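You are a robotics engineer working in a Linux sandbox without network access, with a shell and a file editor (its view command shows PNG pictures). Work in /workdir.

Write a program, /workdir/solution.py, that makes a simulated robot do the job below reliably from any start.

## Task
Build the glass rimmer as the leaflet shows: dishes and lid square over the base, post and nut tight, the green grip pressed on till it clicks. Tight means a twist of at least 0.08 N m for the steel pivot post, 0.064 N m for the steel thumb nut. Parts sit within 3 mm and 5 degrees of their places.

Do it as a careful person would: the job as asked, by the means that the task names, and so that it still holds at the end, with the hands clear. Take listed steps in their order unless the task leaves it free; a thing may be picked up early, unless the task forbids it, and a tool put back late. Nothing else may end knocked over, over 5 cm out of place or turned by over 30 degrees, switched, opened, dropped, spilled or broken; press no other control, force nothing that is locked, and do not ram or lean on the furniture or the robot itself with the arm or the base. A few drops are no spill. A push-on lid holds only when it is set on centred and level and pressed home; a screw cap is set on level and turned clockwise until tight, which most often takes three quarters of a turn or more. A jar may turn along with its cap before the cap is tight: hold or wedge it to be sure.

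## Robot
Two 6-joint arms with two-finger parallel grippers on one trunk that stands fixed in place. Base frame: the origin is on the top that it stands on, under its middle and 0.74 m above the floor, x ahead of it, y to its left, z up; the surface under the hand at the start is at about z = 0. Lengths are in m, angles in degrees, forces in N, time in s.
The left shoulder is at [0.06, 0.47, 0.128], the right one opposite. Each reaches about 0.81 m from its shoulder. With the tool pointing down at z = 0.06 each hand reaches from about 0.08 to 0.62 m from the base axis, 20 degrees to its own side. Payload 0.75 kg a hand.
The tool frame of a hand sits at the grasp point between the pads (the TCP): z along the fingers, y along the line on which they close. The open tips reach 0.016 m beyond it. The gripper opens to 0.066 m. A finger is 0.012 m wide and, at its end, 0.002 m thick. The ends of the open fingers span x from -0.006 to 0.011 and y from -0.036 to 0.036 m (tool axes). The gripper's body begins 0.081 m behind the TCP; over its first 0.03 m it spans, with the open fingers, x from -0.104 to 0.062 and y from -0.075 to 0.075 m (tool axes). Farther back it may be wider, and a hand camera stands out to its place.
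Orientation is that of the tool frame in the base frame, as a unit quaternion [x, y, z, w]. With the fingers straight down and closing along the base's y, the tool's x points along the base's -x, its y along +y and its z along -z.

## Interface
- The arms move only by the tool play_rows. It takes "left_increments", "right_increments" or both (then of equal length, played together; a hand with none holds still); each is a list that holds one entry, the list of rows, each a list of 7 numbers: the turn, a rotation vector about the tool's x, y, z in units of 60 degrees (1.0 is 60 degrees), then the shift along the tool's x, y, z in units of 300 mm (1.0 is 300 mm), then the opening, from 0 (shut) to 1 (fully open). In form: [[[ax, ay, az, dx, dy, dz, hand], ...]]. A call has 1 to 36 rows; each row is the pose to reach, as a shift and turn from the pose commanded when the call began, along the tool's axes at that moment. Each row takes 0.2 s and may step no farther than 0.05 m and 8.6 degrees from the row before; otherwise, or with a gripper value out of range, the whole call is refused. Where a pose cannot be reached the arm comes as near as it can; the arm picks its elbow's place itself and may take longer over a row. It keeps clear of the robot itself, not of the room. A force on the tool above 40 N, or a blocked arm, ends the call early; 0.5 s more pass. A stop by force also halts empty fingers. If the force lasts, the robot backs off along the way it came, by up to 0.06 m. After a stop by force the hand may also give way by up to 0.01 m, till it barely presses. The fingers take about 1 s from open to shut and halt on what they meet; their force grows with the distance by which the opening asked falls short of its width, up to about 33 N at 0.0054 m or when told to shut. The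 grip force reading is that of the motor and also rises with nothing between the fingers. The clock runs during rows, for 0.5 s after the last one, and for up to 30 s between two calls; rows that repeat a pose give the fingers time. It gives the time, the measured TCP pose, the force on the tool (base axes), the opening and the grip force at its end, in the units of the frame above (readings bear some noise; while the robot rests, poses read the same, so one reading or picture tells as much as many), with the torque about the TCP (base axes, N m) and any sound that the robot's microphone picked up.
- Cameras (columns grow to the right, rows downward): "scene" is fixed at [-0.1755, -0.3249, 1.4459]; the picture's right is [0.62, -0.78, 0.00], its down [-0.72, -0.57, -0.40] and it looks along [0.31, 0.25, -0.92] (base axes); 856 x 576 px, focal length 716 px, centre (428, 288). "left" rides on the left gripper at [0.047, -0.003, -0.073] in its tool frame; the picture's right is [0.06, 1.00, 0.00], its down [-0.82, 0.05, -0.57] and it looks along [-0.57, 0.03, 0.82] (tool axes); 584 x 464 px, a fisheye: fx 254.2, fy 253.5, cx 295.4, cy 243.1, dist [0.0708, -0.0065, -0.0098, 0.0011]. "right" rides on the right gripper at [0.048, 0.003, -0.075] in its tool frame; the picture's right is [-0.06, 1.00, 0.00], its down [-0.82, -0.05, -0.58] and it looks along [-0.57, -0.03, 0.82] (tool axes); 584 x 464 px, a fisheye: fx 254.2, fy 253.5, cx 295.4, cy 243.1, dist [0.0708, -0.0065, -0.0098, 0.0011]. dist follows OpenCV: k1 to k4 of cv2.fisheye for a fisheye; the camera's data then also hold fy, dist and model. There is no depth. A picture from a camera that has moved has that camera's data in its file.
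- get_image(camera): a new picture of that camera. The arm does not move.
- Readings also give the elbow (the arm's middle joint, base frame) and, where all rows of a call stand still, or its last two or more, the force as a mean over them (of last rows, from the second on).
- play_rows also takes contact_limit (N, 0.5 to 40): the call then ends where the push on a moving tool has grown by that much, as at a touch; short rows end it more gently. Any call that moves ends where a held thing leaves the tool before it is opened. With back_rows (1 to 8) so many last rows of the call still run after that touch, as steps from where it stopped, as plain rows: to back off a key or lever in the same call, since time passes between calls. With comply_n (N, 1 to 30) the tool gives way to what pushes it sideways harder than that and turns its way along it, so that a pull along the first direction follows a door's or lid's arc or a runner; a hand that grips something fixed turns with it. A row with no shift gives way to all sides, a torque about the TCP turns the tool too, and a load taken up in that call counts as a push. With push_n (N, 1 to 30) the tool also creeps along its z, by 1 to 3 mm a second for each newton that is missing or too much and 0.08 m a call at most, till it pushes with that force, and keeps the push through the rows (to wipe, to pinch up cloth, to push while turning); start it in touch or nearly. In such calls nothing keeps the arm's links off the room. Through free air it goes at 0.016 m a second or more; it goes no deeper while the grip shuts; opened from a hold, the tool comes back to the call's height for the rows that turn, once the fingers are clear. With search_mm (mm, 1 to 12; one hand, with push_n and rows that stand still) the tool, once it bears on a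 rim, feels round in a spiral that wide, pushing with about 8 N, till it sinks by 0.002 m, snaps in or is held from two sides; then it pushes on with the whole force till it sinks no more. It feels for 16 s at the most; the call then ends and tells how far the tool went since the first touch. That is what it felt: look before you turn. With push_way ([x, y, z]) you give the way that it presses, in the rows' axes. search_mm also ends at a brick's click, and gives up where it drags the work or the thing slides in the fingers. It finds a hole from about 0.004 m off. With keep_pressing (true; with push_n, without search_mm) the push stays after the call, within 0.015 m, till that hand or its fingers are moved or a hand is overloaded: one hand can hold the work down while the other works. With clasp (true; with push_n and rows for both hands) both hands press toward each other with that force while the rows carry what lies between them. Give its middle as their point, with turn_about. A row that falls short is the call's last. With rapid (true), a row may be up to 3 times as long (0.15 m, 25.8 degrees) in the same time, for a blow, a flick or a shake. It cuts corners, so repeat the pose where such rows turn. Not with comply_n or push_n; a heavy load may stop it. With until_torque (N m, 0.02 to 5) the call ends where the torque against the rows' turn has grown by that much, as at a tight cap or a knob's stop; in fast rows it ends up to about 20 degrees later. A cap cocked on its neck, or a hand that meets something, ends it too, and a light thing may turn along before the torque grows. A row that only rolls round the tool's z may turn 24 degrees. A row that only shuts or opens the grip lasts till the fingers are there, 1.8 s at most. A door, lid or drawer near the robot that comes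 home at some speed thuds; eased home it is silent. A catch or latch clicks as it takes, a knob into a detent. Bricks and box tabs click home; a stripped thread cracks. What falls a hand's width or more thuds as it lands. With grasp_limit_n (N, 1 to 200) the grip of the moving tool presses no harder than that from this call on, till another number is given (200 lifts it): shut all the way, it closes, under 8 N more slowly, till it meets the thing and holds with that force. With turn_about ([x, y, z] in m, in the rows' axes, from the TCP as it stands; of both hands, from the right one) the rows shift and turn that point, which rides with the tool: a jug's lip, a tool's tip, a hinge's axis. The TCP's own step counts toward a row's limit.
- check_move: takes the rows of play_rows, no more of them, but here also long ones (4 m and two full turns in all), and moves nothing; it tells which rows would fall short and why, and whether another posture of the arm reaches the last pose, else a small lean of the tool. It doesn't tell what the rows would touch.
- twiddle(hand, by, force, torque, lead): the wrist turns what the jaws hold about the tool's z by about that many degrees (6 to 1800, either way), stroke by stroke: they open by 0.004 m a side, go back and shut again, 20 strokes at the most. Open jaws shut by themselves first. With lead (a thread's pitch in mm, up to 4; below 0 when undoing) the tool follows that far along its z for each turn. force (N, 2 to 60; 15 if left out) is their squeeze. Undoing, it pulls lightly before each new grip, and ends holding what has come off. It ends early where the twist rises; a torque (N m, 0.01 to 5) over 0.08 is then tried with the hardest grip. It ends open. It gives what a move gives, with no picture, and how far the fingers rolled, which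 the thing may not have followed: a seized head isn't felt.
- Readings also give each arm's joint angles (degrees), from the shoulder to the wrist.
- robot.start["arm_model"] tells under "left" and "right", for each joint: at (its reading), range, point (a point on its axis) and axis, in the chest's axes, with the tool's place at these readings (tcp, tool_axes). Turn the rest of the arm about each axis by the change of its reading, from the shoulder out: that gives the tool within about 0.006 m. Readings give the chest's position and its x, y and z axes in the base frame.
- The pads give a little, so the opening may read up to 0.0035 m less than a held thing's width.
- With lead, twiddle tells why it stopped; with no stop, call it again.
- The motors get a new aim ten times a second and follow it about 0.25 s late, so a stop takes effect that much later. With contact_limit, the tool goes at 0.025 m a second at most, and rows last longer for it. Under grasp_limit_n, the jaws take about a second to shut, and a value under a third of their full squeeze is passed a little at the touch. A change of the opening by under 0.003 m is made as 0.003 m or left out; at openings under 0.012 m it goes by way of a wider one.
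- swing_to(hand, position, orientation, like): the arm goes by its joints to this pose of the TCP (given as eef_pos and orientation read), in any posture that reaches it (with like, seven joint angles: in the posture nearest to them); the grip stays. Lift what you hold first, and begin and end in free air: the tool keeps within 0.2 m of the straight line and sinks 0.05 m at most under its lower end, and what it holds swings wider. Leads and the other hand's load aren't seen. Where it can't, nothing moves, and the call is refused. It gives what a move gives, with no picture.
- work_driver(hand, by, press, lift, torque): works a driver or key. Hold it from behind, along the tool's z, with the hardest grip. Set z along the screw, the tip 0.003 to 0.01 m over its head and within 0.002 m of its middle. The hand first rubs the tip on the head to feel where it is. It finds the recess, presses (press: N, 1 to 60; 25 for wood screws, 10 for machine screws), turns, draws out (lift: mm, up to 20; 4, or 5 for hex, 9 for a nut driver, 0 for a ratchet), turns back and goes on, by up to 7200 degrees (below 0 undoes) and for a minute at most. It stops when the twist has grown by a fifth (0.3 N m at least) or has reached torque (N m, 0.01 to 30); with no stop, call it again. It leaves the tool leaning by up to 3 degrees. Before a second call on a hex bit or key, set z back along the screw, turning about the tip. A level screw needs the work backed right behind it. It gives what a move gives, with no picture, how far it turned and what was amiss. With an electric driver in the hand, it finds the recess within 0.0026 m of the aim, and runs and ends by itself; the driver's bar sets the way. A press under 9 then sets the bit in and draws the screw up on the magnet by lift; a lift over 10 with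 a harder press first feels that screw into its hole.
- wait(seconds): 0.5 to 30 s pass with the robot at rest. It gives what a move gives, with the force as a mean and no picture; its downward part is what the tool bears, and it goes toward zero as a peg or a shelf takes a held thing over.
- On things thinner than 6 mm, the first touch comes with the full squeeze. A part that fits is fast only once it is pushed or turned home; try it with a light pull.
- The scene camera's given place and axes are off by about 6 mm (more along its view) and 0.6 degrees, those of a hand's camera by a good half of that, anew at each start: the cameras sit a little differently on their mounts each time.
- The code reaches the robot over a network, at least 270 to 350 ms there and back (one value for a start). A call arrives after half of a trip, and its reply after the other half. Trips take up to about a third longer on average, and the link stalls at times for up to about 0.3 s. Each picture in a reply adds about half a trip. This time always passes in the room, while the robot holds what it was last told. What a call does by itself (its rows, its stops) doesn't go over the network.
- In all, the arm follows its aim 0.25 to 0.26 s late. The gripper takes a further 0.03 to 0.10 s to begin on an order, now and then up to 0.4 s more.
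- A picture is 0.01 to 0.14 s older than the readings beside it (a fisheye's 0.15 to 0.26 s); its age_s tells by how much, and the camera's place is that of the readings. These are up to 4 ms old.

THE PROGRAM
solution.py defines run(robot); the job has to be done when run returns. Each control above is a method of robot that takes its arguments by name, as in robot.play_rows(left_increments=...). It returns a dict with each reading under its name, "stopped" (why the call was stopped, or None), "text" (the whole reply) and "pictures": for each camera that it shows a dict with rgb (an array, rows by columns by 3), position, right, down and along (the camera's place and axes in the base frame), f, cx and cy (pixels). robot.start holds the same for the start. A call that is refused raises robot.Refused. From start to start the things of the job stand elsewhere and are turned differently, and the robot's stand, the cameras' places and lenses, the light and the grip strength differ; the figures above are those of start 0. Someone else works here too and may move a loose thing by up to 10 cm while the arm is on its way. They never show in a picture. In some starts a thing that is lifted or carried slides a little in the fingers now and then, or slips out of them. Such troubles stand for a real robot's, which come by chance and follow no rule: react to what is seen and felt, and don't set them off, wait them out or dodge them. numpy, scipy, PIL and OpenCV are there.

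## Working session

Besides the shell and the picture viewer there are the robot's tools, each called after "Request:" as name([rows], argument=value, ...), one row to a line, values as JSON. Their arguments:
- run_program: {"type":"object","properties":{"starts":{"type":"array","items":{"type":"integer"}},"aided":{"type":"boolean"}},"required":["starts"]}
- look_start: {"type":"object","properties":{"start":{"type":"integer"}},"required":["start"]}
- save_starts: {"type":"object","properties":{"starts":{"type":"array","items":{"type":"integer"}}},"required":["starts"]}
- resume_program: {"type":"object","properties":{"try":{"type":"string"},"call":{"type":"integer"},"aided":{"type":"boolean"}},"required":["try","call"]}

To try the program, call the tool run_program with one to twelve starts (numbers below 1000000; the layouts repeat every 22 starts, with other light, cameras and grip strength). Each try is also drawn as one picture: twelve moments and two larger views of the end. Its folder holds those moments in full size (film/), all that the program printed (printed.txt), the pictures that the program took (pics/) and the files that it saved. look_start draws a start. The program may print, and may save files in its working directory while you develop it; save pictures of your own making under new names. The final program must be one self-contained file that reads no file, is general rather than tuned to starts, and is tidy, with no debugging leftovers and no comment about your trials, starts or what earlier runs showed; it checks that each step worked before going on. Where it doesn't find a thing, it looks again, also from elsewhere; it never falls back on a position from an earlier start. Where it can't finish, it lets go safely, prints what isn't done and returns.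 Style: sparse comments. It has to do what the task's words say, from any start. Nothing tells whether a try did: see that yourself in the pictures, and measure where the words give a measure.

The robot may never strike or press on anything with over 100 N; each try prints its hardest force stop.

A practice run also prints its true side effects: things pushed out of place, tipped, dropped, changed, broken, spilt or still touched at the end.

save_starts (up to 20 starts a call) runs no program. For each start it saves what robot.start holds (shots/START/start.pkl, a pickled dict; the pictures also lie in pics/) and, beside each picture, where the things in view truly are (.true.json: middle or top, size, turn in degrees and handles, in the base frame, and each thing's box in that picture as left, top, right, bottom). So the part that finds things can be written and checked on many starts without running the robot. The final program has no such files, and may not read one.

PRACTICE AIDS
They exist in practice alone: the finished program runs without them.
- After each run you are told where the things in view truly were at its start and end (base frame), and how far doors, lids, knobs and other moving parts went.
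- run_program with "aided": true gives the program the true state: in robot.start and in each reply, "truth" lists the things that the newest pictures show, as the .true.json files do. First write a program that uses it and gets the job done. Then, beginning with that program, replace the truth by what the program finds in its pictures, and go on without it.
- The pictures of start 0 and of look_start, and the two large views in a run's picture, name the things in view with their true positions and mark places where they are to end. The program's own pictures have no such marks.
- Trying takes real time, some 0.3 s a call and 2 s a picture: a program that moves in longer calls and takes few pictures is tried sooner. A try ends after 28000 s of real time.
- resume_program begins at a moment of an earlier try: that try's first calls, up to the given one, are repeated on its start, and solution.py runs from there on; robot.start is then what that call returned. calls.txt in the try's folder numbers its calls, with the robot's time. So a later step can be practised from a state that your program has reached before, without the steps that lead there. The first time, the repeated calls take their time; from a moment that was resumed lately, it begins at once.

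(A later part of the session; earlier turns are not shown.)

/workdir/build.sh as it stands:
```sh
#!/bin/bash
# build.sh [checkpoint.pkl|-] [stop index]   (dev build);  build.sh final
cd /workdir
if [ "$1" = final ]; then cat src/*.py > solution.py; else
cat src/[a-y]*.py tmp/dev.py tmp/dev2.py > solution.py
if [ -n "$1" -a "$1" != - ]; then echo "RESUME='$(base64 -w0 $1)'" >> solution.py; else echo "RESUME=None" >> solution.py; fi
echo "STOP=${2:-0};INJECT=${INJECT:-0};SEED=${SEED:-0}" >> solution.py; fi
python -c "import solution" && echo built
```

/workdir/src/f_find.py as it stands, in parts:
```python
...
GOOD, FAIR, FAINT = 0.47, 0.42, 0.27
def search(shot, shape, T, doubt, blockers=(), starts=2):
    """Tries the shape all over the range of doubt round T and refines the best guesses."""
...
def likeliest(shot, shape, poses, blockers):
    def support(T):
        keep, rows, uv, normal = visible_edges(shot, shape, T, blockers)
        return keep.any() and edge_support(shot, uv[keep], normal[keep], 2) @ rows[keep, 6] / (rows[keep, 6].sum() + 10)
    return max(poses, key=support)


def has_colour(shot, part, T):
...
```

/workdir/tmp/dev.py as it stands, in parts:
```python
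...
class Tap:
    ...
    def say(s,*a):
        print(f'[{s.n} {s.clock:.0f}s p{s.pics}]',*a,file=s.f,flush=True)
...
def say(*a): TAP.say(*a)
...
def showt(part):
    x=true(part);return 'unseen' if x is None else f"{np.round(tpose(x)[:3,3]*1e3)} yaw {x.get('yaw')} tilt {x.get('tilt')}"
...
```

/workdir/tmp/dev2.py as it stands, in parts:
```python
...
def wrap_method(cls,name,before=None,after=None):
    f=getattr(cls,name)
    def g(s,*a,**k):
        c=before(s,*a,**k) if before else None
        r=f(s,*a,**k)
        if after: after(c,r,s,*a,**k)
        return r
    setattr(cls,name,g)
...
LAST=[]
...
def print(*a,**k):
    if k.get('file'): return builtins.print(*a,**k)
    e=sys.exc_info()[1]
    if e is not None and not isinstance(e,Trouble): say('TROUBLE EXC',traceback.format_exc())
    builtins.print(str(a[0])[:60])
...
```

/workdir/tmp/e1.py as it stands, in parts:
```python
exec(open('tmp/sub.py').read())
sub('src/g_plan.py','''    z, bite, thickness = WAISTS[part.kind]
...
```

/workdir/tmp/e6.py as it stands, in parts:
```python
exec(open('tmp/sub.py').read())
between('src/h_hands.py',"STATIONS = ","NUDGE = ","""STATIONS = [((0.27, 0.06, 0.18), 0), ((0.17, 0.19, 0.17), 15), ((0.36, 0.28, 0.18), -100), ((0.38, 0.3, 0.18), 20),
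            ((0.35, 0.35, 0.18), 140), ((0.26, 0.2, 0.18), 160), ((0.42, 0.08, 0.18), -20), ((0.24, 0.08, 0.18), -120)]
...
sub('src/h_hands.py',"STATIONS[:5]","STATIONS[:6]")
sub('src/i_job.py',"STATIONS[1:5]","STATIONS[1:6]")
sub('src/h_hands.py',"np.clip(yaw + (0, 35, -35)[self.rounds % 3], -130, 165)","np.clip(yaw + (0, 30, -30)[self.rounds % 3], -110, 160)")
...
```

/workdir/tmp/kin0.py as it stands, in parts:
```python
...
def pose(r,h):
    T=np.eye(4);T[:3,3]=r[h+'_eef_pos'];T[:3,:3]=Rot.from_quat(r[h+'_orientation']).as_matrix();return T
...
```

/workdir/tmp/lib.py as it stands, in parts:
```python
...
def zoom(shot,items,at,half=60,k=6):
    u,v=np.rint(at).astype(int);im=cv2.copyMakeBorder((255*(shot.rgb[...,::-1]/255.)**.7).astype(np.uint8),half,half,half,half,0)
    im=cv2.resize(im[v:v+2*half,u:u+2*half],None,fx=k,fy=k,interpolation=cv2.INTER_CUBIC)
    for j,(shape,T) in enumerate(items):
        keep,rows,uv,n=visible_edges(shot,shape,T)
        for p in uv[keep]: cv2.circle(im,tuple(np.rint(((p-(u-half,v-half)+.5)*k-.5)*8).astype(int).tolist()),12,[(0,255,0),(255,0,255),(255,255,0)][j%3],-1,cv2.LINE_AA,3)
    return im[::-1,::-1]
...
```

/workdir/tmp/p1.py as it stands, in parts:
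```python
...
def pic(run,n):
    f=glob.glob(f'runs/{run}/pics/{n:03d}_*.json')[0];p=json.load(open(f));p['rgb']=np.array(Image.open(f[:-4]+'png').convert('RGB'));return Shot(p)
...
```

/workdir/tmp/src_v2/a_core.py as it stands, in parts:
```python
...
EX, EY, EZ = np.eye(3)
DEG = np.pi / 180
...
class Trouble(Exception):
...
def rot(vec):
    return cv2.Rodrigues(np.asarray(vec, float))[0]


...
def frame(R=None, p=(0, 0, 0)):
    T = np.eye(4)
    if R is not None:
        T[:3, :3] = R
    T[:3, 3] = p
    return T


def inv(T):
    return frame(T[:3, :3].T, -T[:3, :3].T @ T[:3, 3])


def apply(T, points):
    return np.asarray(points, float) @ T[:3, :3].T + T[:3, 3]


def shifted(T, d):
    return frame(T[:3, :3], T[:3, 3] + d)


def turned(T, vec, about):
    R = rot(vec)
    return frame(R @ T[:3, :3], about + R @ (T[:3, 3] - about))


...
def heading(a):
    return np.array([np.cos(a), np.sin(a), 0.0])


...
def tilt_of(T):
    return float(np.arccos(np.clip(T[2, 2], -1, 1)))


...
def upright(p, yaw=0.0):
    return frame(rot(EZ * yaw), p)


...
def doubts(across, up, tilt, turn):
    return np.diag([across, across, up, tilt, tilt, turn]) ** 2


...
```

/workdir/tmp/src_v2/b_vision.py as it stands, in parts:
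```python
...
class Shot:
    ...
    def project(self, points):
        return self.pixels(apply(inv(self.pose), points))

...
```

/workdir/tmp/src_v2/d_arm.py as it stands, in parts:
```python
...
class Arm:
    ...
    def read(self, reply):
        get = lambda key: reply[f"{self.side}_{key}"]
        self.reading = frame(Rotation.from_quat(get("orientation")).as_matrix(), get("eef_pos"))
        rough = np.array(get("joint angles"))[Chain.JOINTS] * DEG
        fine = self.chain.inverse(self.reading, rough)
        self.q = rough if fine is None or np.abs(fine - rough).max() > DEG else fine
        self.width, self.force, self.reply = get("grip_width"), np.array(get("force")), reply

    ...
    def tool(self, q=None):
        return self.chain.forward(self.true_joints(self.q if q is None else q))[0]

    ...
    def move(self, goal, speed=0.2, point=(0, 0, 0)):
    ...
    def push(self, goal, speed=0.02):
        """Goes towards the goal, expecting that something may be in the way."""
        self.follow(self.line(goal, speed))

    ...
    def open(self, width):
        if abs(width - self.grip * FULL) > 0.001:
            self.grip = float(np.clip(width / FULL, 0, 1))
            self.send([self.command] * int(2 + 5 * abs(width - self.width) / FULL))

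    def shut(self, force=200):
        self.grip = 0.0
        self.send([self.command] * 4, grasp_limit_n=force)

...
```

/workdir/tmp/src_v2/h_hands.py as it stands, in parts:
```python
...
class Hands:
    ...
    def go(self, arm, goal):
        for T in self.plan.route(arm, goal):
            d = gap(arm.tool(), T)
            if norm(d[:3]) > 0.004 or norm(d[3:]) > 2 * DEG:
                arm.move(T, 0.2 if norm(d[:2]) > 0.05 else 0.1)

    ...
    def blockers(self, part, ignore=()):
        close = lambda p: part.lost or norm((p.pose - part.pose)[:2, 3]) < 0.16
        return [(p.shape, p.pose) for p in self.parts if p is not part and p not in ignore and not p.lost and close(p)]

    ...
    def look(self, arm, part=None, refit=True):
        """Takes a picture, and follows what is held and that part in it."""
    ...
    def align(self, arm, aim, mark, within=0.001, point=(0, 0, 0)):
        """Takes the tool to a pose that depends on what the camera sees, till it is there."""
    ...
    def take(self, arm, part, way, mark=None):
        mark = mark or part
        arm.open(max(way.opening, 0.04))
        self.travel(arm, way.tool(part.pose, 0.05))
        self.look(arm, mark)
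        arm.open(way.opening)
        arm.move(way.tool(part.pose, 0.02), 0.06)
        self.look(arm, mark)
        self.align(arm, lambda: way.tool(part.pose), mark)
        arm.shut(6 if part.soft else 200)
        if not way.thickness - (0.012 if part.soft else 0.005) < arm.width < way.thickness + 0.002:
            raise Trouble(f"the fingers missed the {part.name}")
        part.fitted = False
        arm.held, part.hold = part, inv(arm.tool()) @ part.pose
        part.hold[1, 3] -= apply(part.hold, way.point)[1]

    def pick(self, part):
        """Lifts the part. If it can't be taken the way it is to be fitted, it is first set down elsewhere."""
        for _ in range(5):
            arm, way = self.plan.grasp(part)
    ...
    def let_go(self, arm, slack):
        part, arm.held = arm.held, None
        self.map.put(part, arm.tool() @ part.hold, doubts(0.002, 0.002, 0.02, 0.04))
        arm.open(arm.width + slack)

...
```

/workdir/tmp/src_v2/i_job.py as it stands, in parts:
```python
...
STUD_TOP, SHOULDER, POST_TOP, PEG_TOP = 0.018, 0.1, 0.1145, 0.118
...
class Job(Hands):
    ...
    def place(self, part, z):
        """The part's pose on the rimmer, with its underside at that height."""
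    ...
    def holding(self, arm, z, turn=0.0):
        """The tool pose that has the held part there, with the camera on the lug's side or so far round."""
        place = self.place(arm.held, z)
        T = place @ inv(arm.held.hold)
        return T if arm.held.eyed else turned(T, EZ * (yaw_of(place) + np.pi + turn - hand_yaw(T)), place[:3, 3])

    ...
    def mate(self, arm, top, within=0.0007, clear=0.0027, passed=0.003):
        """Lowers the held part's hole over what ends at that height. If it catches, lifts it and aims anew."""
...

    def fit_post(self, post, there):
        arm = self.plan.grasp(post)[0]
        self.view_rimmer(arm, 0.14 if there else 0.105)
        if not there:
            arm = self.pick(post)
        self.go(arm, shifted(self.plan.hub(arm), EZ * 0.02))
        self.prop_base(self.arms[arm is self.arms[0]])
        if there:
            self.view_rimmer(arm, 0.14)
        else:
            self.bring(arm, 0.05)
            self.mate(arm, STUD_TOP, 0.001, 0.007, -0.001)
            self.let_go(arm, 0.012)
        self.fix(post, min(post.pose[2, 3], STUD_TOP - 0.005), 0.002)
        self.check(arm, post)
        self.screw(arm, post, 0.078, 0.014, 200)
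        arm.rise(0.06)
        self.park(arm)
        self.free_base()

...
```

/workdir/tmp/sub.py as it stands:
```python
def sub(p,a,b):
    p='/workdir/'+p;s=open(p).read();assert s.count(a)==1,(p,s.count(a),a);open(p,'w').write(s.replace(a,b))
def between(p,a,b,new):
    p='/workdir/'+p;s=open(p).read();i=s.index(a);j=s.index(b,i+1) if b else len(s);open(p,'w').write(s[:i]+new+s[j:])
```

Request:
resume_program(try="053_start242", call=172, aided=true)

```text
start 242: the program ran to its end; ended at 499 s after 3 calls; force stops 0; side effects: rim base is still touched; picture: runs/054_start242/film.png
truly, at the start (base frame, m): black rimmer base middle [0.263, 0.028, 0.013], turned 144.0 degrees; yellow sponge ring middle [0.453, -0.416, 0.018], turned -59.0 degrees; white salt dish middle [0.182, -0.336, 0.019], turned 179.0 degrees; brass spacer middle [0.48, 0.288, 0.015], turned -90.0 degrees; pink sugar dish middle [0.411, 0.427, 0.02], turned -87.0 degrees; brass spacer middle [0.293, 0.231, 0.015], turned -86.0 degrees; red spice dish middle [0.256, 0.418, 0.02], turned -87.0 degrees; brass spacer middle [0.183, 0.227, 0.012], turned -14.0 degrees; black rimmer lid middle [0.378, -0.191, 0.022], turned 72.0 degrees; steel pivot post middle [0.319, -0.45, 0.062], turned -175.0 degrees; steel thumb nut middle [0.237, 0.216, 0.018], turned 139.0 degrees; green lid grip middle [0.339, -0.399, 0.019], turned -161.0 degrees; left rimmer board middle [0.337, 0.366, 0.005], turned -87.0 degrees; right rimmer board middle [0.351, -0.352, 0.011], turned -85.0 degrees; rimmer leaflet middle [0.616, 0.383, 0.133], turned -90.0 degrees
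truly, at the end (base frame, m): black rimmer base middle [0.268, 0.002, 0.013], turned 180.0 degrees; yellow sponge ring middle [0.453, -0.416, 0.018], turned -59.0 degrees; white salt dish middle [0.182, -0.336, 0.019], turned 179.0 degrees; brass spacer middle [0.48, 0.288, 0.015], turned -90.0 degrees; pink sugar dish middle [0.411, 0.427, 0.02], turned -87.0 degrees; brass spacer middle [0.293, 0.231, 0.015], turned -86.0 degrees; red spice dish middle [0.256, 0.418, 0.02], turned -87.0 degrees; brass spacer middle [0.183, 0.227, 0.012], turned -14.0 degrees; black rimmer lid middle [0.378, -0.191, 0.022], turned 72.0 degrees; steel pivot post middle [0.219, 0.002, 0.065], turned -52.0 degrees; steel thumb nut middle [0.237, 0.216, 0.018], turned 139.0 degrees; green lid grip middle [0.338, -0.398, 0.019], turned -161.0 degrees; left rimmer board middle [0.337, 0.366, 0.005], turned -87.0 degrees; right rimmer board middle [0.35, -0.352, 0.011], turned -85.0 degrees
{'right_eef_pos': [0.2194, 0.002, 0.0955], 'right_orientation': [-0.046, 0.999, -0.014, 0.018], 'right_force': [1.9, 3.7, 10.3], 'right_wrist_torque': [-0.26, 0.16, -0.06], 'right_grip_width': 0.0133, 'right_finger_force': 25.0, 'right_joint angles': [72.3, 31.2, 0.0, 70.0, -2.5, 79.5, 67.4], 'right_elbow': [0.1229, -0.273, 0.3542]}
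held {'name': 'black rimmer base', 'centre': [0.268, 0.002, 0.013], 'size': [0.159, 0.12, 0.026], 'yaw': 180.0, 'tilt': 0, 'foot_top_z': [0.0, 0.026]}
held {'name': 'steel pivot post', 'centre': [0.21, 0.003, 0.066], 'size': [0.024, 0.024, 0.107], 'yaw': -51.0, 'tilt': 5, 'foot_top_z': [0.012, 0.121]}
free {'name': 'black rimmer base', 'centre': [0.268, 0.002, 0.013], 'size': [0.159, 0.12, 0.026], 'yaw': 180.0, 'tilt': 0, 'foot_top_z': [0.0, 0.026]}
free {'name': 'steel pivot post', 'centre': [0.219, 0.002, 0.065], 'size': [0.024, 0.024, 0.107], 'yaw': -52.0, 'tilt': 15, 'foot_top_z': [0.009, 0.121]}
```

```bash
cd /workdir && cat > solution.py <<'E'
def run(robot):
    s=robot.start;print({k:s[k] for k in s if k.startswith('right_')})
    for x in robot.get_image(camera='right').get('truth') or []:
        if 'post' in x['name'] or 'base' in x['name']: print({k:v for k,v in x.items() if k in('name','centre','size','tilt','yaw','foot_top_z')})
E
grep -h -A3 "MATE steel post" /dev/null; python - <<'E'
import glob,re
for f in sorted(glob.glob('/workdir/runs/0[345]*/log.txt')):
    L=open(f).read().split('\n')
    for i,l in enumerate(L):
        if 'FIX steel post' in l and 'let go' in L[i-1]:
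            h=[x for x in L[i-6:i] if 'held' in x][-1:];p=L[i-2]
            print(f.split('/')[-2],re.sub(r'^\[.*?\] +','',p)[:75],'|',h and h[0].split('err')[-1],'|',re.findall(r'tilt \d+',l)[:1])
E
```

```text
035_start14 push [-1.  -1.   6.1]mm [ 0.3 -0.1 -0. ]deg [-3.8 -6.5  4.4] 15.1 |  [0.9 0.2 1.4] | ['tilt 0']
035_start18 push [-0.4  0.3  5.8]mm [ 0.6 -0.2 -0.1]deg [1.1 4.1 9.1] 14.8 |  [ 8.9 -2.3  0.8] | ['tilt 0']
035_start21 push [-1.4  0.1  5.6]mm [-0.2 -0.  -0.3]deg [-0.7  2.5 12.3] 14.6 |  [2.6 3.3 1.8] | ['tilt 0']
038_start44 push [-7.1  2.5  6.6]mm [-0.2 -0.3  0.9]deg [-2.8  3.2  9.7] 15.6 |  [-2.6  3.7  3.6] tilt 2/4 | ['tilt 0']
038_start47 push [-1.2 -0.1  5.7]mm [ 0.6  0.2 -0.4]deg [ 1.3  5.3 12.9] 14.7 |  [-2.4 -0.9  2. ] | ['tilt 0']
038_start48 push [-1.2 -0.6  5.7]mm [-0.2 -0.2  0.3]deg [-1.3 -1.9  9.2] 14.7 |  [-2.3  0.9  1.5] | ['tilt 0']
038_start51 push [-1.7  0.1  6.7]mm [ 0.5 -0.4  0.7]deg [-0.6  2.  13.4] 15.7 |  [-0.7 -0.   3.7] tilt 1/3 | ['tilt 0']
038_start53 push [-0.6 -0.2  6. ]mm [ 0.3 -0.6  0.1]deg [ 0.6  6.6 10.7] 14.9 |  [4.2 2.8 1.6] | ['tilt 0']
038_start60 push [-8.2  1.9  4.8]mm [0.3 0.5 0.9]deg [-1.6  7.3  5.2] 13.8 |  [-1.2  0.1  2.4] tilt 2/4 | ['tilt 0']
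040_start101 push [-1.4 -0.3  6.5]mm [-0.1 -0.2  0.6]deg [ 0.5  2.8 13.8] 15.4 |  [7.2 1.6 2.3] | ['tilt 0']
040_start103 push [-2.   0.8  7. ]mm [-0.3 -0.5  0.2]deg [-0.9  2.5 13.4] 16.0 |  [-0.8  0.8  2.7] | ['tilt 0']
040_start104 push [-7.5  1.9  5.2]mm [ 0.1 -0.1  0.9]deg [-2.5  1.7 12.1] 14.2 |  [-3.3  1.1  2.6] tilt 2/4 | ['tilt 0']
040_start105 push [-1.7 -0.7  6. ]mm [ 0. -0. -0.]deg [ 0.5  3.1 14.6] 15.0 |  [ 7.  -0.7  2. ] | ['tilt 0']
040_start89 push [-1.1 -0.1  5.7]mm [ 0.3 -0.5  0.3]deg [-3.1 -7.3 10.1] 14.7 |  [ 0.5 -1.6  1.4] | ['tilt 0']
040_start90 push [-1.9  0.5  5.5]mm [-0.  -0.5  0.6]deg [ 0.7  4.7 12.9] 14.5 |  [4.8 0.6 2.5] | ['tilt 0']
040_start93 push [-1.7  0.2  4.6]mm [ 0.1 -0.3 -0. ]deg [-0.7 -0.8  9.2] 13.6 |  [-0.7 -2.5  0.9] | ['tilt 0']
040_start94 push [-1.2 -0.1  5.7]mm [0.1 0.1 0. ]deg [ 0.5  5.  10.3] 14.7 |  [ 8.2 -1.3  2.1] | ['tilt 0']
040_start95 push [-0.4  0.1  5.9]mm [ 0.1 -0.4  0.4]deg [-1.   3.   9.8] 14.9 |  [-0.4 -0.8  2.3] | ['tilt 0']
040_start96 push [-1.   0.2  5.5]mm [-0.1 -0.4 -0. ]deg [-0.8  3.  12. ] 14.5 |  [2.2 2.6 1.5] | ['tilt 0']
040_start98 push [-2.6  1.5  6.4]mm [ 0.2 -0.4  0.5]deg [-0.8  1.8 14.8] 15.4 |  [-3.2 -1.   2.9] tilt 0/2 | ['tilt 0']
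040_start99 push [-0.   1.4  5.9]mm [ 0.3 -0.1 -0. ]deg [ 2.3  5.5 13. ] 14.9 |  [ 0.6 -0.6  1.5] | ['tilt 0']
047_start114 push [-1.  -0.8  5.4]mm [ 0.  -0.5  0. ]deg [-0.3  4.6 11.1] 14.4 |  [-2.8 -0.2  1.5] | ['tilt 0']
047_start116 push [-0.8  0.7  7.2]mm [ 0.8 -0.  -0. ]deg [ 2.8 12.3  5.2] 16.2 |  [ 8.7 -1.2  3.2] tilt 1/2 | ['tilt 0']
047_start117 push [-1.4 -0.3  5.7]mm [ 0.2 -0.4  0.5]deg [-0.1  3.6 12.2] 14.7 |  [ 0.8 -1.8  2.4] | ['tilt 0']
047_start119 push [-0.9  0.4  6.2]mm [-0.  -0.2  0.4]deg [-1.6  0.8 13.8] 15.2 |  [4.  2.8 2.2] | ['tilt 0']
047_start122 push [-0.6  1.6  9.2]mm [ 0.5 -0.3  0.1]deg [1.4 6.5 8.5] 18.2 |  [-0.4 -0.3  5.9] | ['tilt 0']
047_start123 push [-2.1 -1.1  6.5]mm [ 0.2 -0.4 -0.1]deg [ 0.7  4.6 11.3] 15.5 |  [7.2 2.5 1.7] | ['tilt 0']
047_start125 push [-0.8 -0.7  5.5]mm [ 0.3  0.3 -0.3]deg [-0.4  3.6 12.1] 14.5 |  [-0.3  0.7  1.3] | ['tilt 0']
047_start126 push [1.5 0.3 4.8]mm [ 0.4  0.1 -0.3]deg [ 0.1  7.  12.6] 13.8 |  [0.5 0.9 2.3] | ['tilt 0']
047_start129 push [-0.3  0.8  7. ]mm [ 0.1 -0.1 -0.1]deg [-1.1  1.4 13.5] 16.0 |  [ 5.2 -0.1  3. ] | ['tilt 0']
047_start130 push [-1.5 -1.4  6.4]mm [0.4 0.1 0. ]deg [ 0.1  4.4 12.8] 15.4 |  [1.  2.7 2.7] | ['tilt 0']
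048_start110 push [-1.8  0.5  6.8]mm [ 0.3  0.1 -0.1]deg [-0.6  5.5 13.9] 15.8 |  [0.6 4.3 2.8] | ['tilt 0']
052_start220 push [-1.2  0.1  6. ]mm [0. 0. 0.]deg [ 1.6  6.1 12.7] 15.0 |  [0.5 3.7 1.4] | ['tilt 0']
052_start225 push [-0.7 -0.4  5.1]mm [ 0.  -0.2 -0. ]deg [-0.1  0.1  9.4] 14.1 |  [ 1.6 -4.   0.8] | ['tilt 0']
052_start230 push [0.5 0.9 6.5]mm [ 0.4 -0.1 -0. ]deg [ 2.   4.5 13.3] 15.5 |  [-0.2 -1.5  2.8] | ['tilt 0']
```

Request:
resume_program(try="053_start242", call=171, aided=true)

```text
start 242: the program ran to its end; ended at 495 s after 1 calls; force stops 0; side effects: rim base is still touched; rim post is still touched; picture: runs/055_start242/film.png
truly, at the start (base frame, m): black rimmer base middle [0.263, 0.028, 0.013], turned 144.0 degrees; yellow sponge ring middle [0.453, -0.416, 0.018], turned -59.0 degrees; white salt dish middle [0.182, -0.336, 0.019], turned 179.0 degrees; brass spacer middle [0.48, 0.288, 0.015], turned -90.0 degrees; pink sugar dish middle [0.411, 0.427, 0.02], turned -87.0 degrees; brass spacer middle [0.293, 0.231, 0.015], turned -86.0 degrees; red spice dish middle [0.256, 0.418, 0.02], turned -87.0 degrees; brass spacer middle [0.183, 0.227, 0.012], turned -14.0 degrees; black rimmer lid middle [0.378, -0.191, 0.022], turned 72.0 degrees; steel pivot post middle [0.319, -0.45, 0.062], turned -175.0 degrees; steel thumb nut middle [0.237, 0.216, 0.018], turned 139.0 degrees; green lid grip middle [0.339, -0.399, 0.019], turned -161.0 degrees; left rimmer board middle [0.337, 0.366, 0.005], turned -87.0 degrees; right rimmer board middle [0.351, -0.352, 0.011], turned -85.0 degrees; rimmer leaflet middle [0.616, 0.383, 0.133], turned -90.0 degrees
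truly, at the end (base frame, m): black rimmer base middle [0.268, 0.002, 0.013], turned 179.0 degrees; yellow sponge ring middle [0.453, -0.416, 0.018], turned -59.0 degrees; white salt dish middle [0.182, -0.336, 0.019], turned 179.0 degrees; brass spacer middle [0.48, 0.288, 0.015], turned -90.0 degrees; pink sugar dish middle [0.411, 0.427, 0.02], turned -87.0 degrees; brass spacer middle [0.293, 0.231, 0.015], turned -86.0 degrees; red spice dish middle [0.256, 0.418, 0.02], turned -87.0 degrees; brass spacer middle [0.183, 0.227, 0.012], turned -14.0 degrees; black rimmer lid middle [0.378, -0.191, 0.022], turned 72.0 degrees; steel pivot post middle [0.207, 0.002, 0.073], turned -49.0 degrees; steel thumb nut middle [0.237, 0.216, 0.018], turned 139.0 degrees; green lid grip middle [0.338, -0.398, 0.019], turned -161.0 degrees; left rimmer board middle [0.337, 0.366, 0.005], turned -87.0 degrees; right rimmer board middle [0.35, -0.352, 0.011], turned -85.0 degrees
{'right_eef_pos': [0.2152, 0.0006, 0.1027], 'right_orientation': [-0.048, 0.999, -0.02, 0.016], 'right_force': [0.2, 3.6, -2.8], 'right_wrist_torque': [0.21, 0.01, -0.07], 'right_grip_width': 0.0133, 'right_finger_force': 25.0, 'right_joint angles': [72.8, 31.0, 0.0, 69.0, -2.5, 81.6, 67.6], 'right_elbow': [0.1211, -0.2739, 0.3537]}
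{'name': 'black rimmer base', 'centre': [0.268, 0.002, 0.013], 'size': [0.159, 0.12, 0.026], 'yaw': 179.0, 'tilt': 0, 'foot_top_z': [0.0, 0.026]}
{'name': 'steel pivot post', 'centre': [0.207, 0.002, 0.073], 'size': [0.024, 0.024, 0.107], 'yaw': -49.0, 'tilt': 0, 'foot_top_z': [0.02, 0.127]}
```

```bash
cd /workdir && ls runs/054_start242/pics; cat > tmp/p3.py <<'E'
exec(open('/workdir/tmp/p1.py').read().split("if __na"+"me__")[0])
B=upright((.2875,.002,0),179.6*DEG);stud=apply(B,PIVOT);ims=[]
def based(shot):
    fit=max([search(shot,base.shape,shifted(B,(dx,dy,0)),doubts(.006,.004,2.5*DEG,4*DEG)) for dx in(-.02,0,.02) for dy in (-.02,0,.02)],key=lambda f:f.score)
    return B@inv(fit.pose),fit.score
c,_=based(pic('053_start242',168))
F=sorted(int(f.split('/')[-1].split('_')[0]) for f in glob.glob('runs/054_start242/pics/*right.json'))
for run,n in [('054_start242',F[-2]),('053_start242',211),('053_start242',232),('053_start242',252),('053_start242',262),('053_start242',264)]:
    shot=pic(run,n);c2,sc=based(shot);shot.pose=(c2 if sc>.42 else c)@shot.pose
    poses=[turned(upright(stud+EZ*.013),heading(a*DEG)*t*DEG) for t in (5,10,15,20) for a in range(0,360,12)]
    bl=[(base.shape,B)]
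    g=likeliest(shot,post.shape,poses,bl);f=search(shot,post.shape,g,doubts(.002,.002,3*DEG,3*DEG),bl)
    u=search(shot,post.shape,upright(stud+EZ*.013),doubts(.0015,.001,DEG,DEG),bl)
    t=search(shot,post.shape,turned(upright(stud+EZ*.013),np.array([0,15*DEG,0])),doubts(.002,.002,3*DEG,3*DEG),bl)
    print(n,f'base {sc:.2f} up {u.score:.2f} true {t.score:.2f}',t.pose[:2,2]/DEG,f'lean {f.score:.2f} seen {f.seen:.2f}',g[:2,2]/DEG,(f.pose[:3,3]-stud)*1e3,f.pose[:2,2]/DEG,has_colour(shot,post,f.pose))
    ims.append(zoom(shot,[(base.shape,B),(post.shape,f.pose)],shot.project(stud+EZ*.06),125,2.2))
cv2.imwrite('tmp/a.png',np.vstack([np.hstack(ims[:3]),np.hstack(ims[3:])]))
E
python tmp/p3.py
```

```text
211_right.json
211_right.png
213_right.json
213_right.pngTraceback (most recent call last):
  File "/workdir/tmp/p3.py", line 10, in <module>
    poses=[turned(upright(stud+EZ*.013),heading(a*DEG)*t*DEG) for t in (5,10,15,20) for a in range(0,360,12)]
           ~~~~~~^^^^^^^^^^^^^^^^^^^^^^^^^^^^^^^^^^^^^^^^^^^^
TypeError: turned() missing 1 required positional argument: 'about'
```

View /workdir/tmp/a.png

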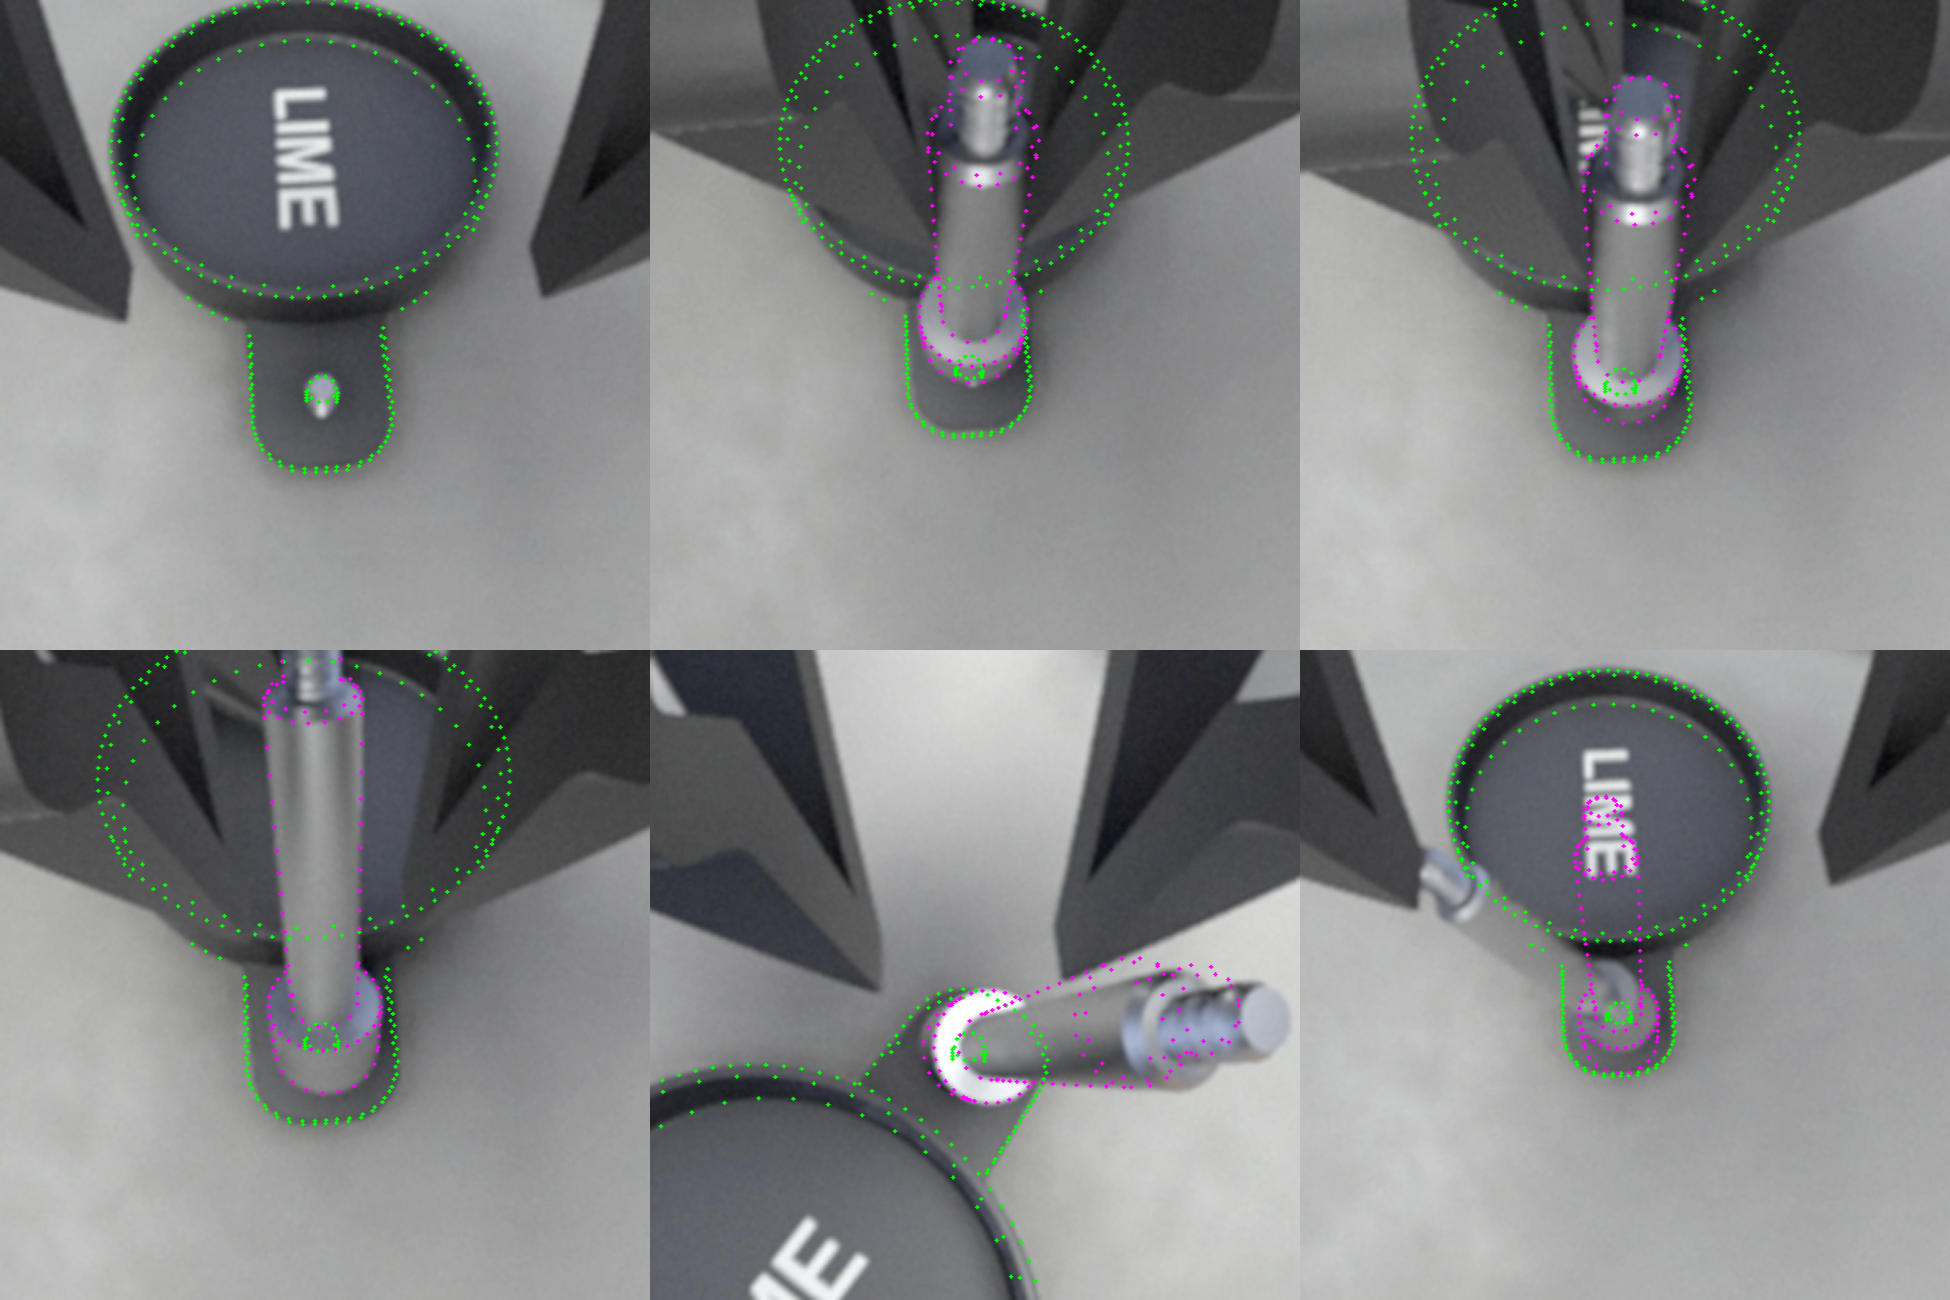

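```bash
cd /workdir && sed -i 's/turned(upright(stud+EZ\*.013),heading(a\*DEG)\*t\*DEG)/frame(rot(heading(a*DEG)*t*DEG),stud+EZ*.013)/; s/turned(upright(stud+EZ\*.013),np.array(\[0,15\*DEG,0\]))/frame(rot(np.array([0,15*DEG,0])),stud+EZ*.013)/; s/125,2.2/125,1.6/' tmp/p3.py && python tmp/p3.py
```

```text
211 base 0.28 up 0.41 true 0.46 [7.4 0.1] lean 0.53 seen 1.00 [ 5.  -0.5] [-2.4 -0.6 16.3] [5.4 0.3] True
211 base 0.30 up 0.32 true 0.52 [16.9  0.7] lean 0.30 seen 1.00 [ 5.  -0.5] [ 1.8 -0.7 13.6] [6.8 0.5] True
232 base 0.50 up 0.26 true 0.25 [13.6  1. ] lean 0.59 seen 1.00 [ 4.1 19.2] [-0.1 -0.8 14.8] [ 5.9 20.5] True
252 base 0.52 up 0.22 true 0.32 [15.   2.5] lean 0.32 seen 1.00 [-8.6  5. ] [-6.6 -4.5 12.6] [-9.3  4.3] True
262 base 0.45 up 0.20 true 0.36 [ 8.9 -4.2] lean 0.38 seen 1.00 [ 7.4 -6.7] [-3.8  2.7 15.8] [ 8.3 -2.1] True
264 base 0.45 up 0.32 true 0.23 [11.1  1.5] lean 0.31 seen 1.00 [-2.1  9.7] [-1.6 -0.1 13.5] [ 0.4 10.6] True
```

```bash
cd /workdir && cp tmp/src_v2/f_find.py src/f_find.py && python - <<'E'
exec(open('tmp/sub.py').read())
sub('src/h_hands.py','''        self.align(arm, lambda: way.tool(part.pose), mark)
        arm.shut(6 if part.soft else 200)
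        if not way.thickness - (0.012 if part.soft else 0.005) < arm.width < way.thickness + 0.002:
            raise Trouble(f"the fingers missed the {part.name}")
        part.fitted = False
        arm.held, part.hold = part, inv(arm.tool()) @ part.pose
        part.hold[1, 3] -= apply(part.hold, way.point)[1]
''','''        self.align(arm, lambda: way.tool(part.pose), mark)
        self.close_on(arm, part, way.point, way.thickness)

    def close_on(self, arm, part, point, thickness):
        arm.shut(6 if part.soft else 200)
        if not thickness - (0.012 if part.soft else 0.005) < arm.width < thickness + 0.002:
            raise Trouble(f"the fingers missed the {part.name}")
        part.fitted = False
        arm.held, part.hold = part, inv(arm.tool()) @ part.pose
        part.hold[1, 3] -= apply(part.hold, point)[1]
''')
sub('src/i_job.py','''    def fit_post(self, post, there):
''','''    def stand_post(self, arm, post):
        """Holds the post upright on its stud, since the thread takes it only so, and lets go."""
        for _ in range(4):
            self.look(arm)
            if tilt_of(post.pose) < 2.5 * DEG:
                break
            arm.push(self.holding(arm, STUD_TOP - 0.008))
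        self.let_go(arm, 0.012)

    def catch_post(self, arm, post):
        """Takes the post again if it has tipped out of the open fingers, and tells whether it has."""
        shot, waist = self.look(arm), EZ * apply(inv(post.pose), arm.tool()[:3, 3])[2]
        guesses = [frame(rot(arm.tool()[:3, 1] * lean * DEG), post.pose[:3, 3]) for lean in (0, 11, -11, 17, -17)]
        fits = [search(shot, post.shape, T, doubts(0.002, 0.002, 3 * DEG, 3 * DEG), self.blockers(post)) for T in guesses]
        fit = max(fits, key=lambda f: f.score)
        if fit.score < max(FAIR, fits[0].score + 0.05) or tilt_of(fit.pose) < 8 * DEG:
            return False
        post.pose = fit.pose
        arm.open(0.04)
        arm.move(shifted(arm.tool(), apply(post.pose, waist) - apply(arm.tool(), (0.002, 0, 0))), 0.03)
        self.close_on(arm, post, waist, 0.014)
        return True

    def fit_post(self, post, there):
''')
sub('src/i_job.py','''            self.mate(arm, STUD_TOP, 0.001, 0.007, -0.001)
            self.let_go(arm, 0.012)
''','''            self.mate(arm, STUD_TOP, 0.001, 0.007, -0.001)
            for _ in range(3):
                self.stand_post(arm, post)
                if not self.catch_post(arm, post):
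                    break
            else:
                raise Trouble("the post won't stand on its stud")
''')
E
cat >> tmp/dev2.py <<'E'
# ---- practice: post set on askew (SEED 101: in the hand; 102: also let go like that; 103: the other way)
_holding,_mate,_stand=Job.holding,Job.mate,Job.stand_post
ASKEW=[0]
def _h(s,arm,z,turn=0.):
    T=_holding(s,arm,z,turn)
    return turned(T,np.array([0,ASKEW[0]*DEG,0]),s.place(arm.held,z)[:3,3]) if ASKEW[0] else T
def _m(s,arm,*a,**k):
    ASKEW[0]={101:7,102:7,103:-7}.get(SEED,0)*(arm.held is s.post and len(ASKEW)==1)
    try: return _mate(s,arm,*a,**k)
    finally: ASKEW[0]=0
def _s(s,arm,post):
    ASKEW.append(1);say('STAND')
    if SEED in(102,103) and len(ASKEW)==2: s.look(arm);return s.let_go(arm,.012)
    _stand(s,arm,post)
Job.holding,Job.mate,Job.stand_post=_h,_m,_s
wrap_method(Job,'catch_post',lambda *a:LAST.clear(),lambda c,r,s,arm,p:say('CATCH',r,[f'{f.score:.2f}@{tilt_of(f.pose)/DEG:.0f}' for f in LAST],showt(p)))
E
sed -n 1,60p src/a_core.py | grep -n -A4 "def turned\|def tilt_of\|def frame"; SEED=101 ./build.sh runs/052_start220/ck_post_66.pkl 2
```

```text
30:def frame(R=None, p=(0, 0, 0)):
31-    T = np.eye(4)
32-    if R is not None:
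33-        T[:3, :3] = R
34-    T[:3, 3] = p
--
50:def turned(T, vec, about):
51-    R = rot(vec)
52-    return frame(R @ T[:3, :3], about + R @ (T[:3, 3] - about))
53-
54-
built
```

Request:
resume_program(try="052_start220", call=66, aided=true)

```text
start 220: the program ran to its end; ended at 516 s after 186 calls; force stops 0; side effects: none; picture: runs/056_start220/film.png
truly, at the start (base frame, m): black rimmer base middle [0.263, 0.028, 0.013], turned 144.0 degrees; yellow sponge ring middle [0.453, -0.416, 0.018], turned -59.0 degrees; white salt dish middle [0.182, -0.336, 0.019], turned 179.0 degrees; brass spacer middle [0.48, 0.288, 0.015], turned -90.0 degrees; pink sugar dish middle [0.411, 0.427, 0.02], turned -87.0 degrees; brass spacer middle [0.293, 0.231, 0.015], turned -86.0 degrees; red spice dish middle [0.256, 0.418, 0.02], turned -87.0 degrees; brass spacer middle [0.183, 0.227, 0.012], turned -14.0 degrees; black rimmer lid middle [0.378, -0.191, 0.022], turned 72.0 degrees; steel pivot post middle [0.319, -0.45, 0.062], turned -175.0 degrees; steel thumb nut middle [0.237, 0.216, 0.018], turned 139.0 degrees; green lid grip middle [0.339, -0.399, 0.019], turned -161.0 degrees; left rimmer board middle [0.337, 0.366, 0.005], turned -87.0 degrees; rimmer leaflet middle [0.616, 0.383, 0.133], turned -90.0 degrees; right rimmer board middle [0.351, -0.352, 0.011], turned -85.0 degrees
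truly, at the end (base frame, m): black rimmer base middle [0.257, -0.007, 0.013], turned 180.0 degrees; yellow sponge ring middle [0.452, -0.416, 0.018], turned -60.0 degrees; white salt dish middle [0.181, -0.335, 0.019], turned 179.0 degrees; brass spacer middle [0.48, 0.288, 0.015], turned -90.0 degrees; pink sugar dish middle [0.411, 0.427, 0.02], turned -87.0 degrees; brass spacer middle [0.293, 0.231, 0.015], turned -86.0 degrees; red spice dish middle [0.256, 0.418, 0.02], turned -87.0 degrees; brass spacer middle [0.183, 0.227, 0.012], turned -14.0 degrees; black rimmer lid middle [0.377, -0.191, 0.022], turned 72.0 degrees; steel pivot post middle [0.194, -0.006, 0.061], turned 60.0 degrees; steel thumb nut middle [0.237, 0.216, 0.018], turned 139.0 degrees; green lid grip middle [0.338, -0.399, 0.019], turned -161.0 degrees; right rimmer board middle [0.35, -0.352, 0.011], turned -85.0 degrees; left rimmer board middle [0.337, 0.366, 0.005], turned -87.0 degrees
```

```bash
cd /workdir; sed -n '/MATE steel post/,$p' runs/056_start220/log.txt | grep -v "settle" | cut -c1-190 | head -50; grep -c "def stand_post" src/i_job.py
```

```text
[94 289s p9] MATE steel post 0.018
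[104 302s p10]   held steel post 0.64/0.64/0.64 s0.79 d [ 0.  -0.  -0.1]mm [ 0. -0. -0.]deg err [0.4 3.7 1.4] tilt 7/7
[104 302s p10]   see black base 0.57 s0.39   d [ 0.1  0.2 -0. ] err [ 2.3  5.1 -0. ] yaw 1.0 
[105 306s p10]  push [-0.1  1.4  5.7]mm [ 0.2 -0.  -0. ]deg [1.6 4.9 9.5] 14.7
[105 306s p10] STAND
[106 306s p11]   held steel post 0.65/0.65/0.66 s0.79 d [ 1.4 -1.1 -0.2]mm [ 0.9  1.1 -0. ]deg err [0.8 4.2 2. ] tilt 8/8
[107 309s p11]  push [2.2 0.8 3.9]mm [-0.  -0.8  0.2]deg [ 3.1 12.4  6.1] 13.9
[108 309s p12]   held steel post 0.62/0.63/0.64 s0.79 d [ 3.7  0.2 -0.3]mm [-0.2  1.   0.1]deg err [1.6 3.9 1.6]
[109 311s p12]  let go
[110 311s p13] CATCH False ['0.60@0', '0.44@5', '0.43@12', '0.40@10', '0.38@19'] [195.  -1.  13.] yaw 56.0 tilt 0
[110 311s p13] FIX steel post [-0.4  1.1  1.1]  TRUE [195.  -1.  13.] yaw 56.0 tilt 0 base [276.  -4.   0.] yaw 178.0 tilt 0
[111 311s p14]   see black base 0.49 s0.69 47 61  d [-0.3  0.1  0. ] err [ 2.   4.2 -0. ] yaw 0.4 
[127 334s p14]  rolls *12 *11 *12 *9 *12 *7 *6 *11 *14 *11 *15 *6 *7
[137 346s p15]   see black base 0.61 s0.85 66 60  d [-0.1 -0.2  0. ] err [ 0.9  4.  -0. ] yaw 0.3 
[140 349s p16]   see black base 0.61 s0.85 64 61  d [ 0.  -0.1  0. ] err [0.9 3.9 0. ] yaw 0.3 
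[150 367s p16]  rolls 10 6 9 11 11 14
[154 371s p17]   see black base 0.62 s0.85 67 60  d [ 0.  -0.4  0. ] err [1.9 4.5 0. ] yaw 0.7 
[172 397s p17]  rolls 18 *16 *15 *12 *12 *17 *15 *14 *12 *15 14 10 8 11
[174 399s p18]   see black base 0.59 s0.85 62 61  d [-0.3 -0.7 -0. ] err [1.6 3.8 0. ] yaw 0.5 
[184 416s p18]  rolls 8 12 11 11 8 9
[189 422s p19]   see black base 0.59 s0.84 62 62  d [ 0.2  0.5 -0. ] err [0.8 4.2 0. ] yaw 0.5 
[199 440s p19]  rolls 13 12 14 11 15 12
[202 443s p20]   see black base 0.59 s0.84 64 61  d [-0.2 -1.   0. ] err [1.6 3.9 0. ] yaw 0.3 
[205 447s p21]   see black base 0.62 s0.83 64 64  d [-0.1  0.   0. ] err [1.5 3.9 0. ] yaw 0.3 
[223 473s p21]  rolls 12 9 17 *10 *14 *13 *14 *15 *14 *11 *13 *12 12 15
[226 476s p22]   see black base 0.61 s0.85 66 63  d [-0.2 -1.1  0. ] err [1.4 3.5 0. ] yaw 0.3 
[232 484s p23]   see black base 0.63 s0.83 66 64  d [-0.  0.  0.] err [1.3 3.5 0. ] yaw 0.3 
[248 504s p24]   see black base 0.55 s0.76 61 61  d [-0.2 -0.3  0. ] err [1.1 3.2 0. ] yaw 0.2 
[248 504s p24]  rolls 11 9 14 19 *14 *26 *22 *24 *16 *22 *21 *23 *23
[248 504s p24] FIX steel post [0.  0.  1.1]  TRUE [194.  -6.   8.] yaw 60.0 tilt 0 base [276.  -6.   0.] yaw 180.0 tilt 0
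[252 515s p24] == checkpoint sponge
[252 515s p24] PAUSED
1
```

```bash
cd /workdir && python - <<'E'
exec(open('tmp/sub.py').read())
sub('tmp/dev2.py',"wrap_method(Job,'catch_post'","def _halt(s,*a):\n    if SEED>100: raise KeyboardInterrupt\nwrap_method(Job,'screw',_halt)\nwrap_method(Job,'catch_post'")
E
SEED=102 ./build.sh runs/052_start220/ck_post_66.pkl 2
```

```text
built
```

Request:
resume_program(try="052_start220", call=66, aided=true)

```text
start 220: the program ran to its end; ended at 314 s after 44 calls; force stops 0; side effects: rim base is still touched; picture: runs/057_start220/film.png
truly, at the start (base frame, m): black rimmer base middle [0.263, 0.028, 0.013], turned 144.0 degrees; yellow sponge ring middle [0.453, -0.416, 0.018], turned -59.0 degrees; white salt dish middle [0.182, -0.336, 0.019], turned 179.0 degrees; brass spacer middle [0.48, 0.288, 0.015], turned -90.0 degrees; pink sugar dish middle [0.411, 0.427, 0.02], turned -87.0 degrees; brass spacer middle [0.293, 0.231, 0.015], turned -86.0 degrees; red spice dish middle [0.256, 0.418, 0.02], turned -87.0 degrees; brass spacer middle [0.183, 0.227, 0.012], turned -14.0 degrees; black rimmer lid middle [0.378, -0.191, 0.022], turned 72.0 degrees; steel pivot post middle [0.319, -0.45, 0.062], turned -175.0 degrees; steel thumb nut middle [0.237, 0.216, 0.018], turned 139.0 degrees; green lid grip middle [0.339, -0.399, 0.019], turned -161.0 degrees; left rimmer board middle [0.337, 0.366, 0.005], turned -87.0 degrees; rimmer leaflet middle [0.616, 0.383, 0.133], turned -90.0 degrees; right rimmer board middle [0.351, -0.352, 0.011], turned -85.0 degrees
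truly, at the end (base frame, m): black rimmer base middle [0.258, -0.004, 0.013], turned 179.0 degrees; yellow sponge ring middle [0.453, -0.416, 0.018], turned -59.0 degrees; white salt dish middle [0.182, -0.336, 0.019], turned 179.0 degrees; brass spacer middle [0.48, 0.288, 0.015], turned -90.0 degrees; pink sugar dish middle [0.411, 0.427, 0.02], turned -87.0 degrees; brass spacer middle [0.293, 0.231, 0.015], turned -86.0 degrees; red spice dish middle [0.256, 0.418, 0.02], turned -87.0 degrees; brass spacer middle [0.183, 0.227, 0.012], turned -14.0 degrees; black rimmer lid middle [0.378, -0.191, 0.022], turned 72.0 degrees; steel pivot post middle [0.195, -0.002, 0.066], turned 58.0 degrees; steel thumb nut middle [0.237, 0.216, 0.018], turned 139.0 degrees; green lid grip middle [0.338, -0.398, 0.019], turned -161.0 degrees; right rimmer board middle [0.351, -0.352, 0.011], turned -85.0 degrees; left rimmer board middle [0.337, 0.366, 0.005], turned -87.0 degrees
```

```bash
cd /workdir && sed -n '/MATE steel post/,$p' runs/057_start220/log.txt | grep -v "settle" | cut -c1-190 | head -40; SEED=103 ./build.sh runs/052_start220/ck_post_66.pkl 2
```

```text
[93 287s p9] MATE steel post 0.018
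[95 290s p10]   held steel post 0.63/0.62/0.63 s0.79 d [ 0.  -0.  -0.2]mm [ 0.  -0.1 -0. ]deg err [1.  4.3 1.2] tilt 6/6
[95 290s p10]   see black base 0.56 s0.46   d [-0.   0.4 -0. ] err [ 2.1  5.2 -0. ] yaw 0.8 
[96 294s p10]  push [-0.9  0.9  5.9]mm [ 0.4 -0.4  0.3]deg [-0.2 -0.2 10.2] 14.8
[96 294s p10] STAND
[97 294s p11]   held steel post 0.61/0.62/0.62 s0.80 d [ 1.1 -1.3 -0.3]mm [ 1.   0.8 -0.2]deg err [1.1 4.  2.3] tilt 7/8
[98 296s p11]  let go
[102 303s p12] CATCH True ['0.23@3', '0.49@15', '0.27@12', '0.50@17', '0.26@14'] [210.   2.  12.] yaw 64.0 tilt 19
[102 303s p12] STAND
[103 303s p13]   held steel post 0.54/0.53/0.37 s0.74 d [ 0.5  1.3 -1.5]mm [-0.3  1.6  0.6]deg err [1.1 4.  1.8] tilt 18/19
[104 307s p13]  push [ 4.3 -1.4  4.6]mm [-0.1 -0.8 -0.2]deg [2.2 7.6 7.1] 14.6
[105 307s p14]   held steel post 0.51/0.60/0.47 s0.80 d [ 6.7  2.  -2.1]mm [-1.1  5.8  2.2]deg err [0.8 4.3 2.3] tilt 5/6
[106 310s p14]  push [ 0.6 -0.6  4.2]mm [ 0.  -0.5 -0.2]deg [ 0.1 -2.2  8.7] 14.2
[107 310s p15]   held steel post 0.59/0.59/0.60 s0.86 d [ 2.   0.3 -0.8]mm [-0.1  0.7  0.2]deg err [1.  3.8 1.8]
[108 312s p15]  let go
[109 312s p16] CATCH False ['0.55@0', '0.55@0', '0.41@11', '0.45@12', '0.39@18'] [195.  -2.  13.] yaw 58.0 tilt 0
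[109 312s p16] FIX steel post [-0.8 -0.2  1.3]  TRUE [195.  -2.  13.] yaw 58.0 tilt 0 base [277.  -4.   0.] yaw 179.0 tilt 0
[110 312s p17]   see black base 0.48 s0.78 44 55  d [-1.2 -1.   0. ] err [-0.1  3.9  0. ] yaw -0.5 
[110 312s p17] PAUSED
built
```

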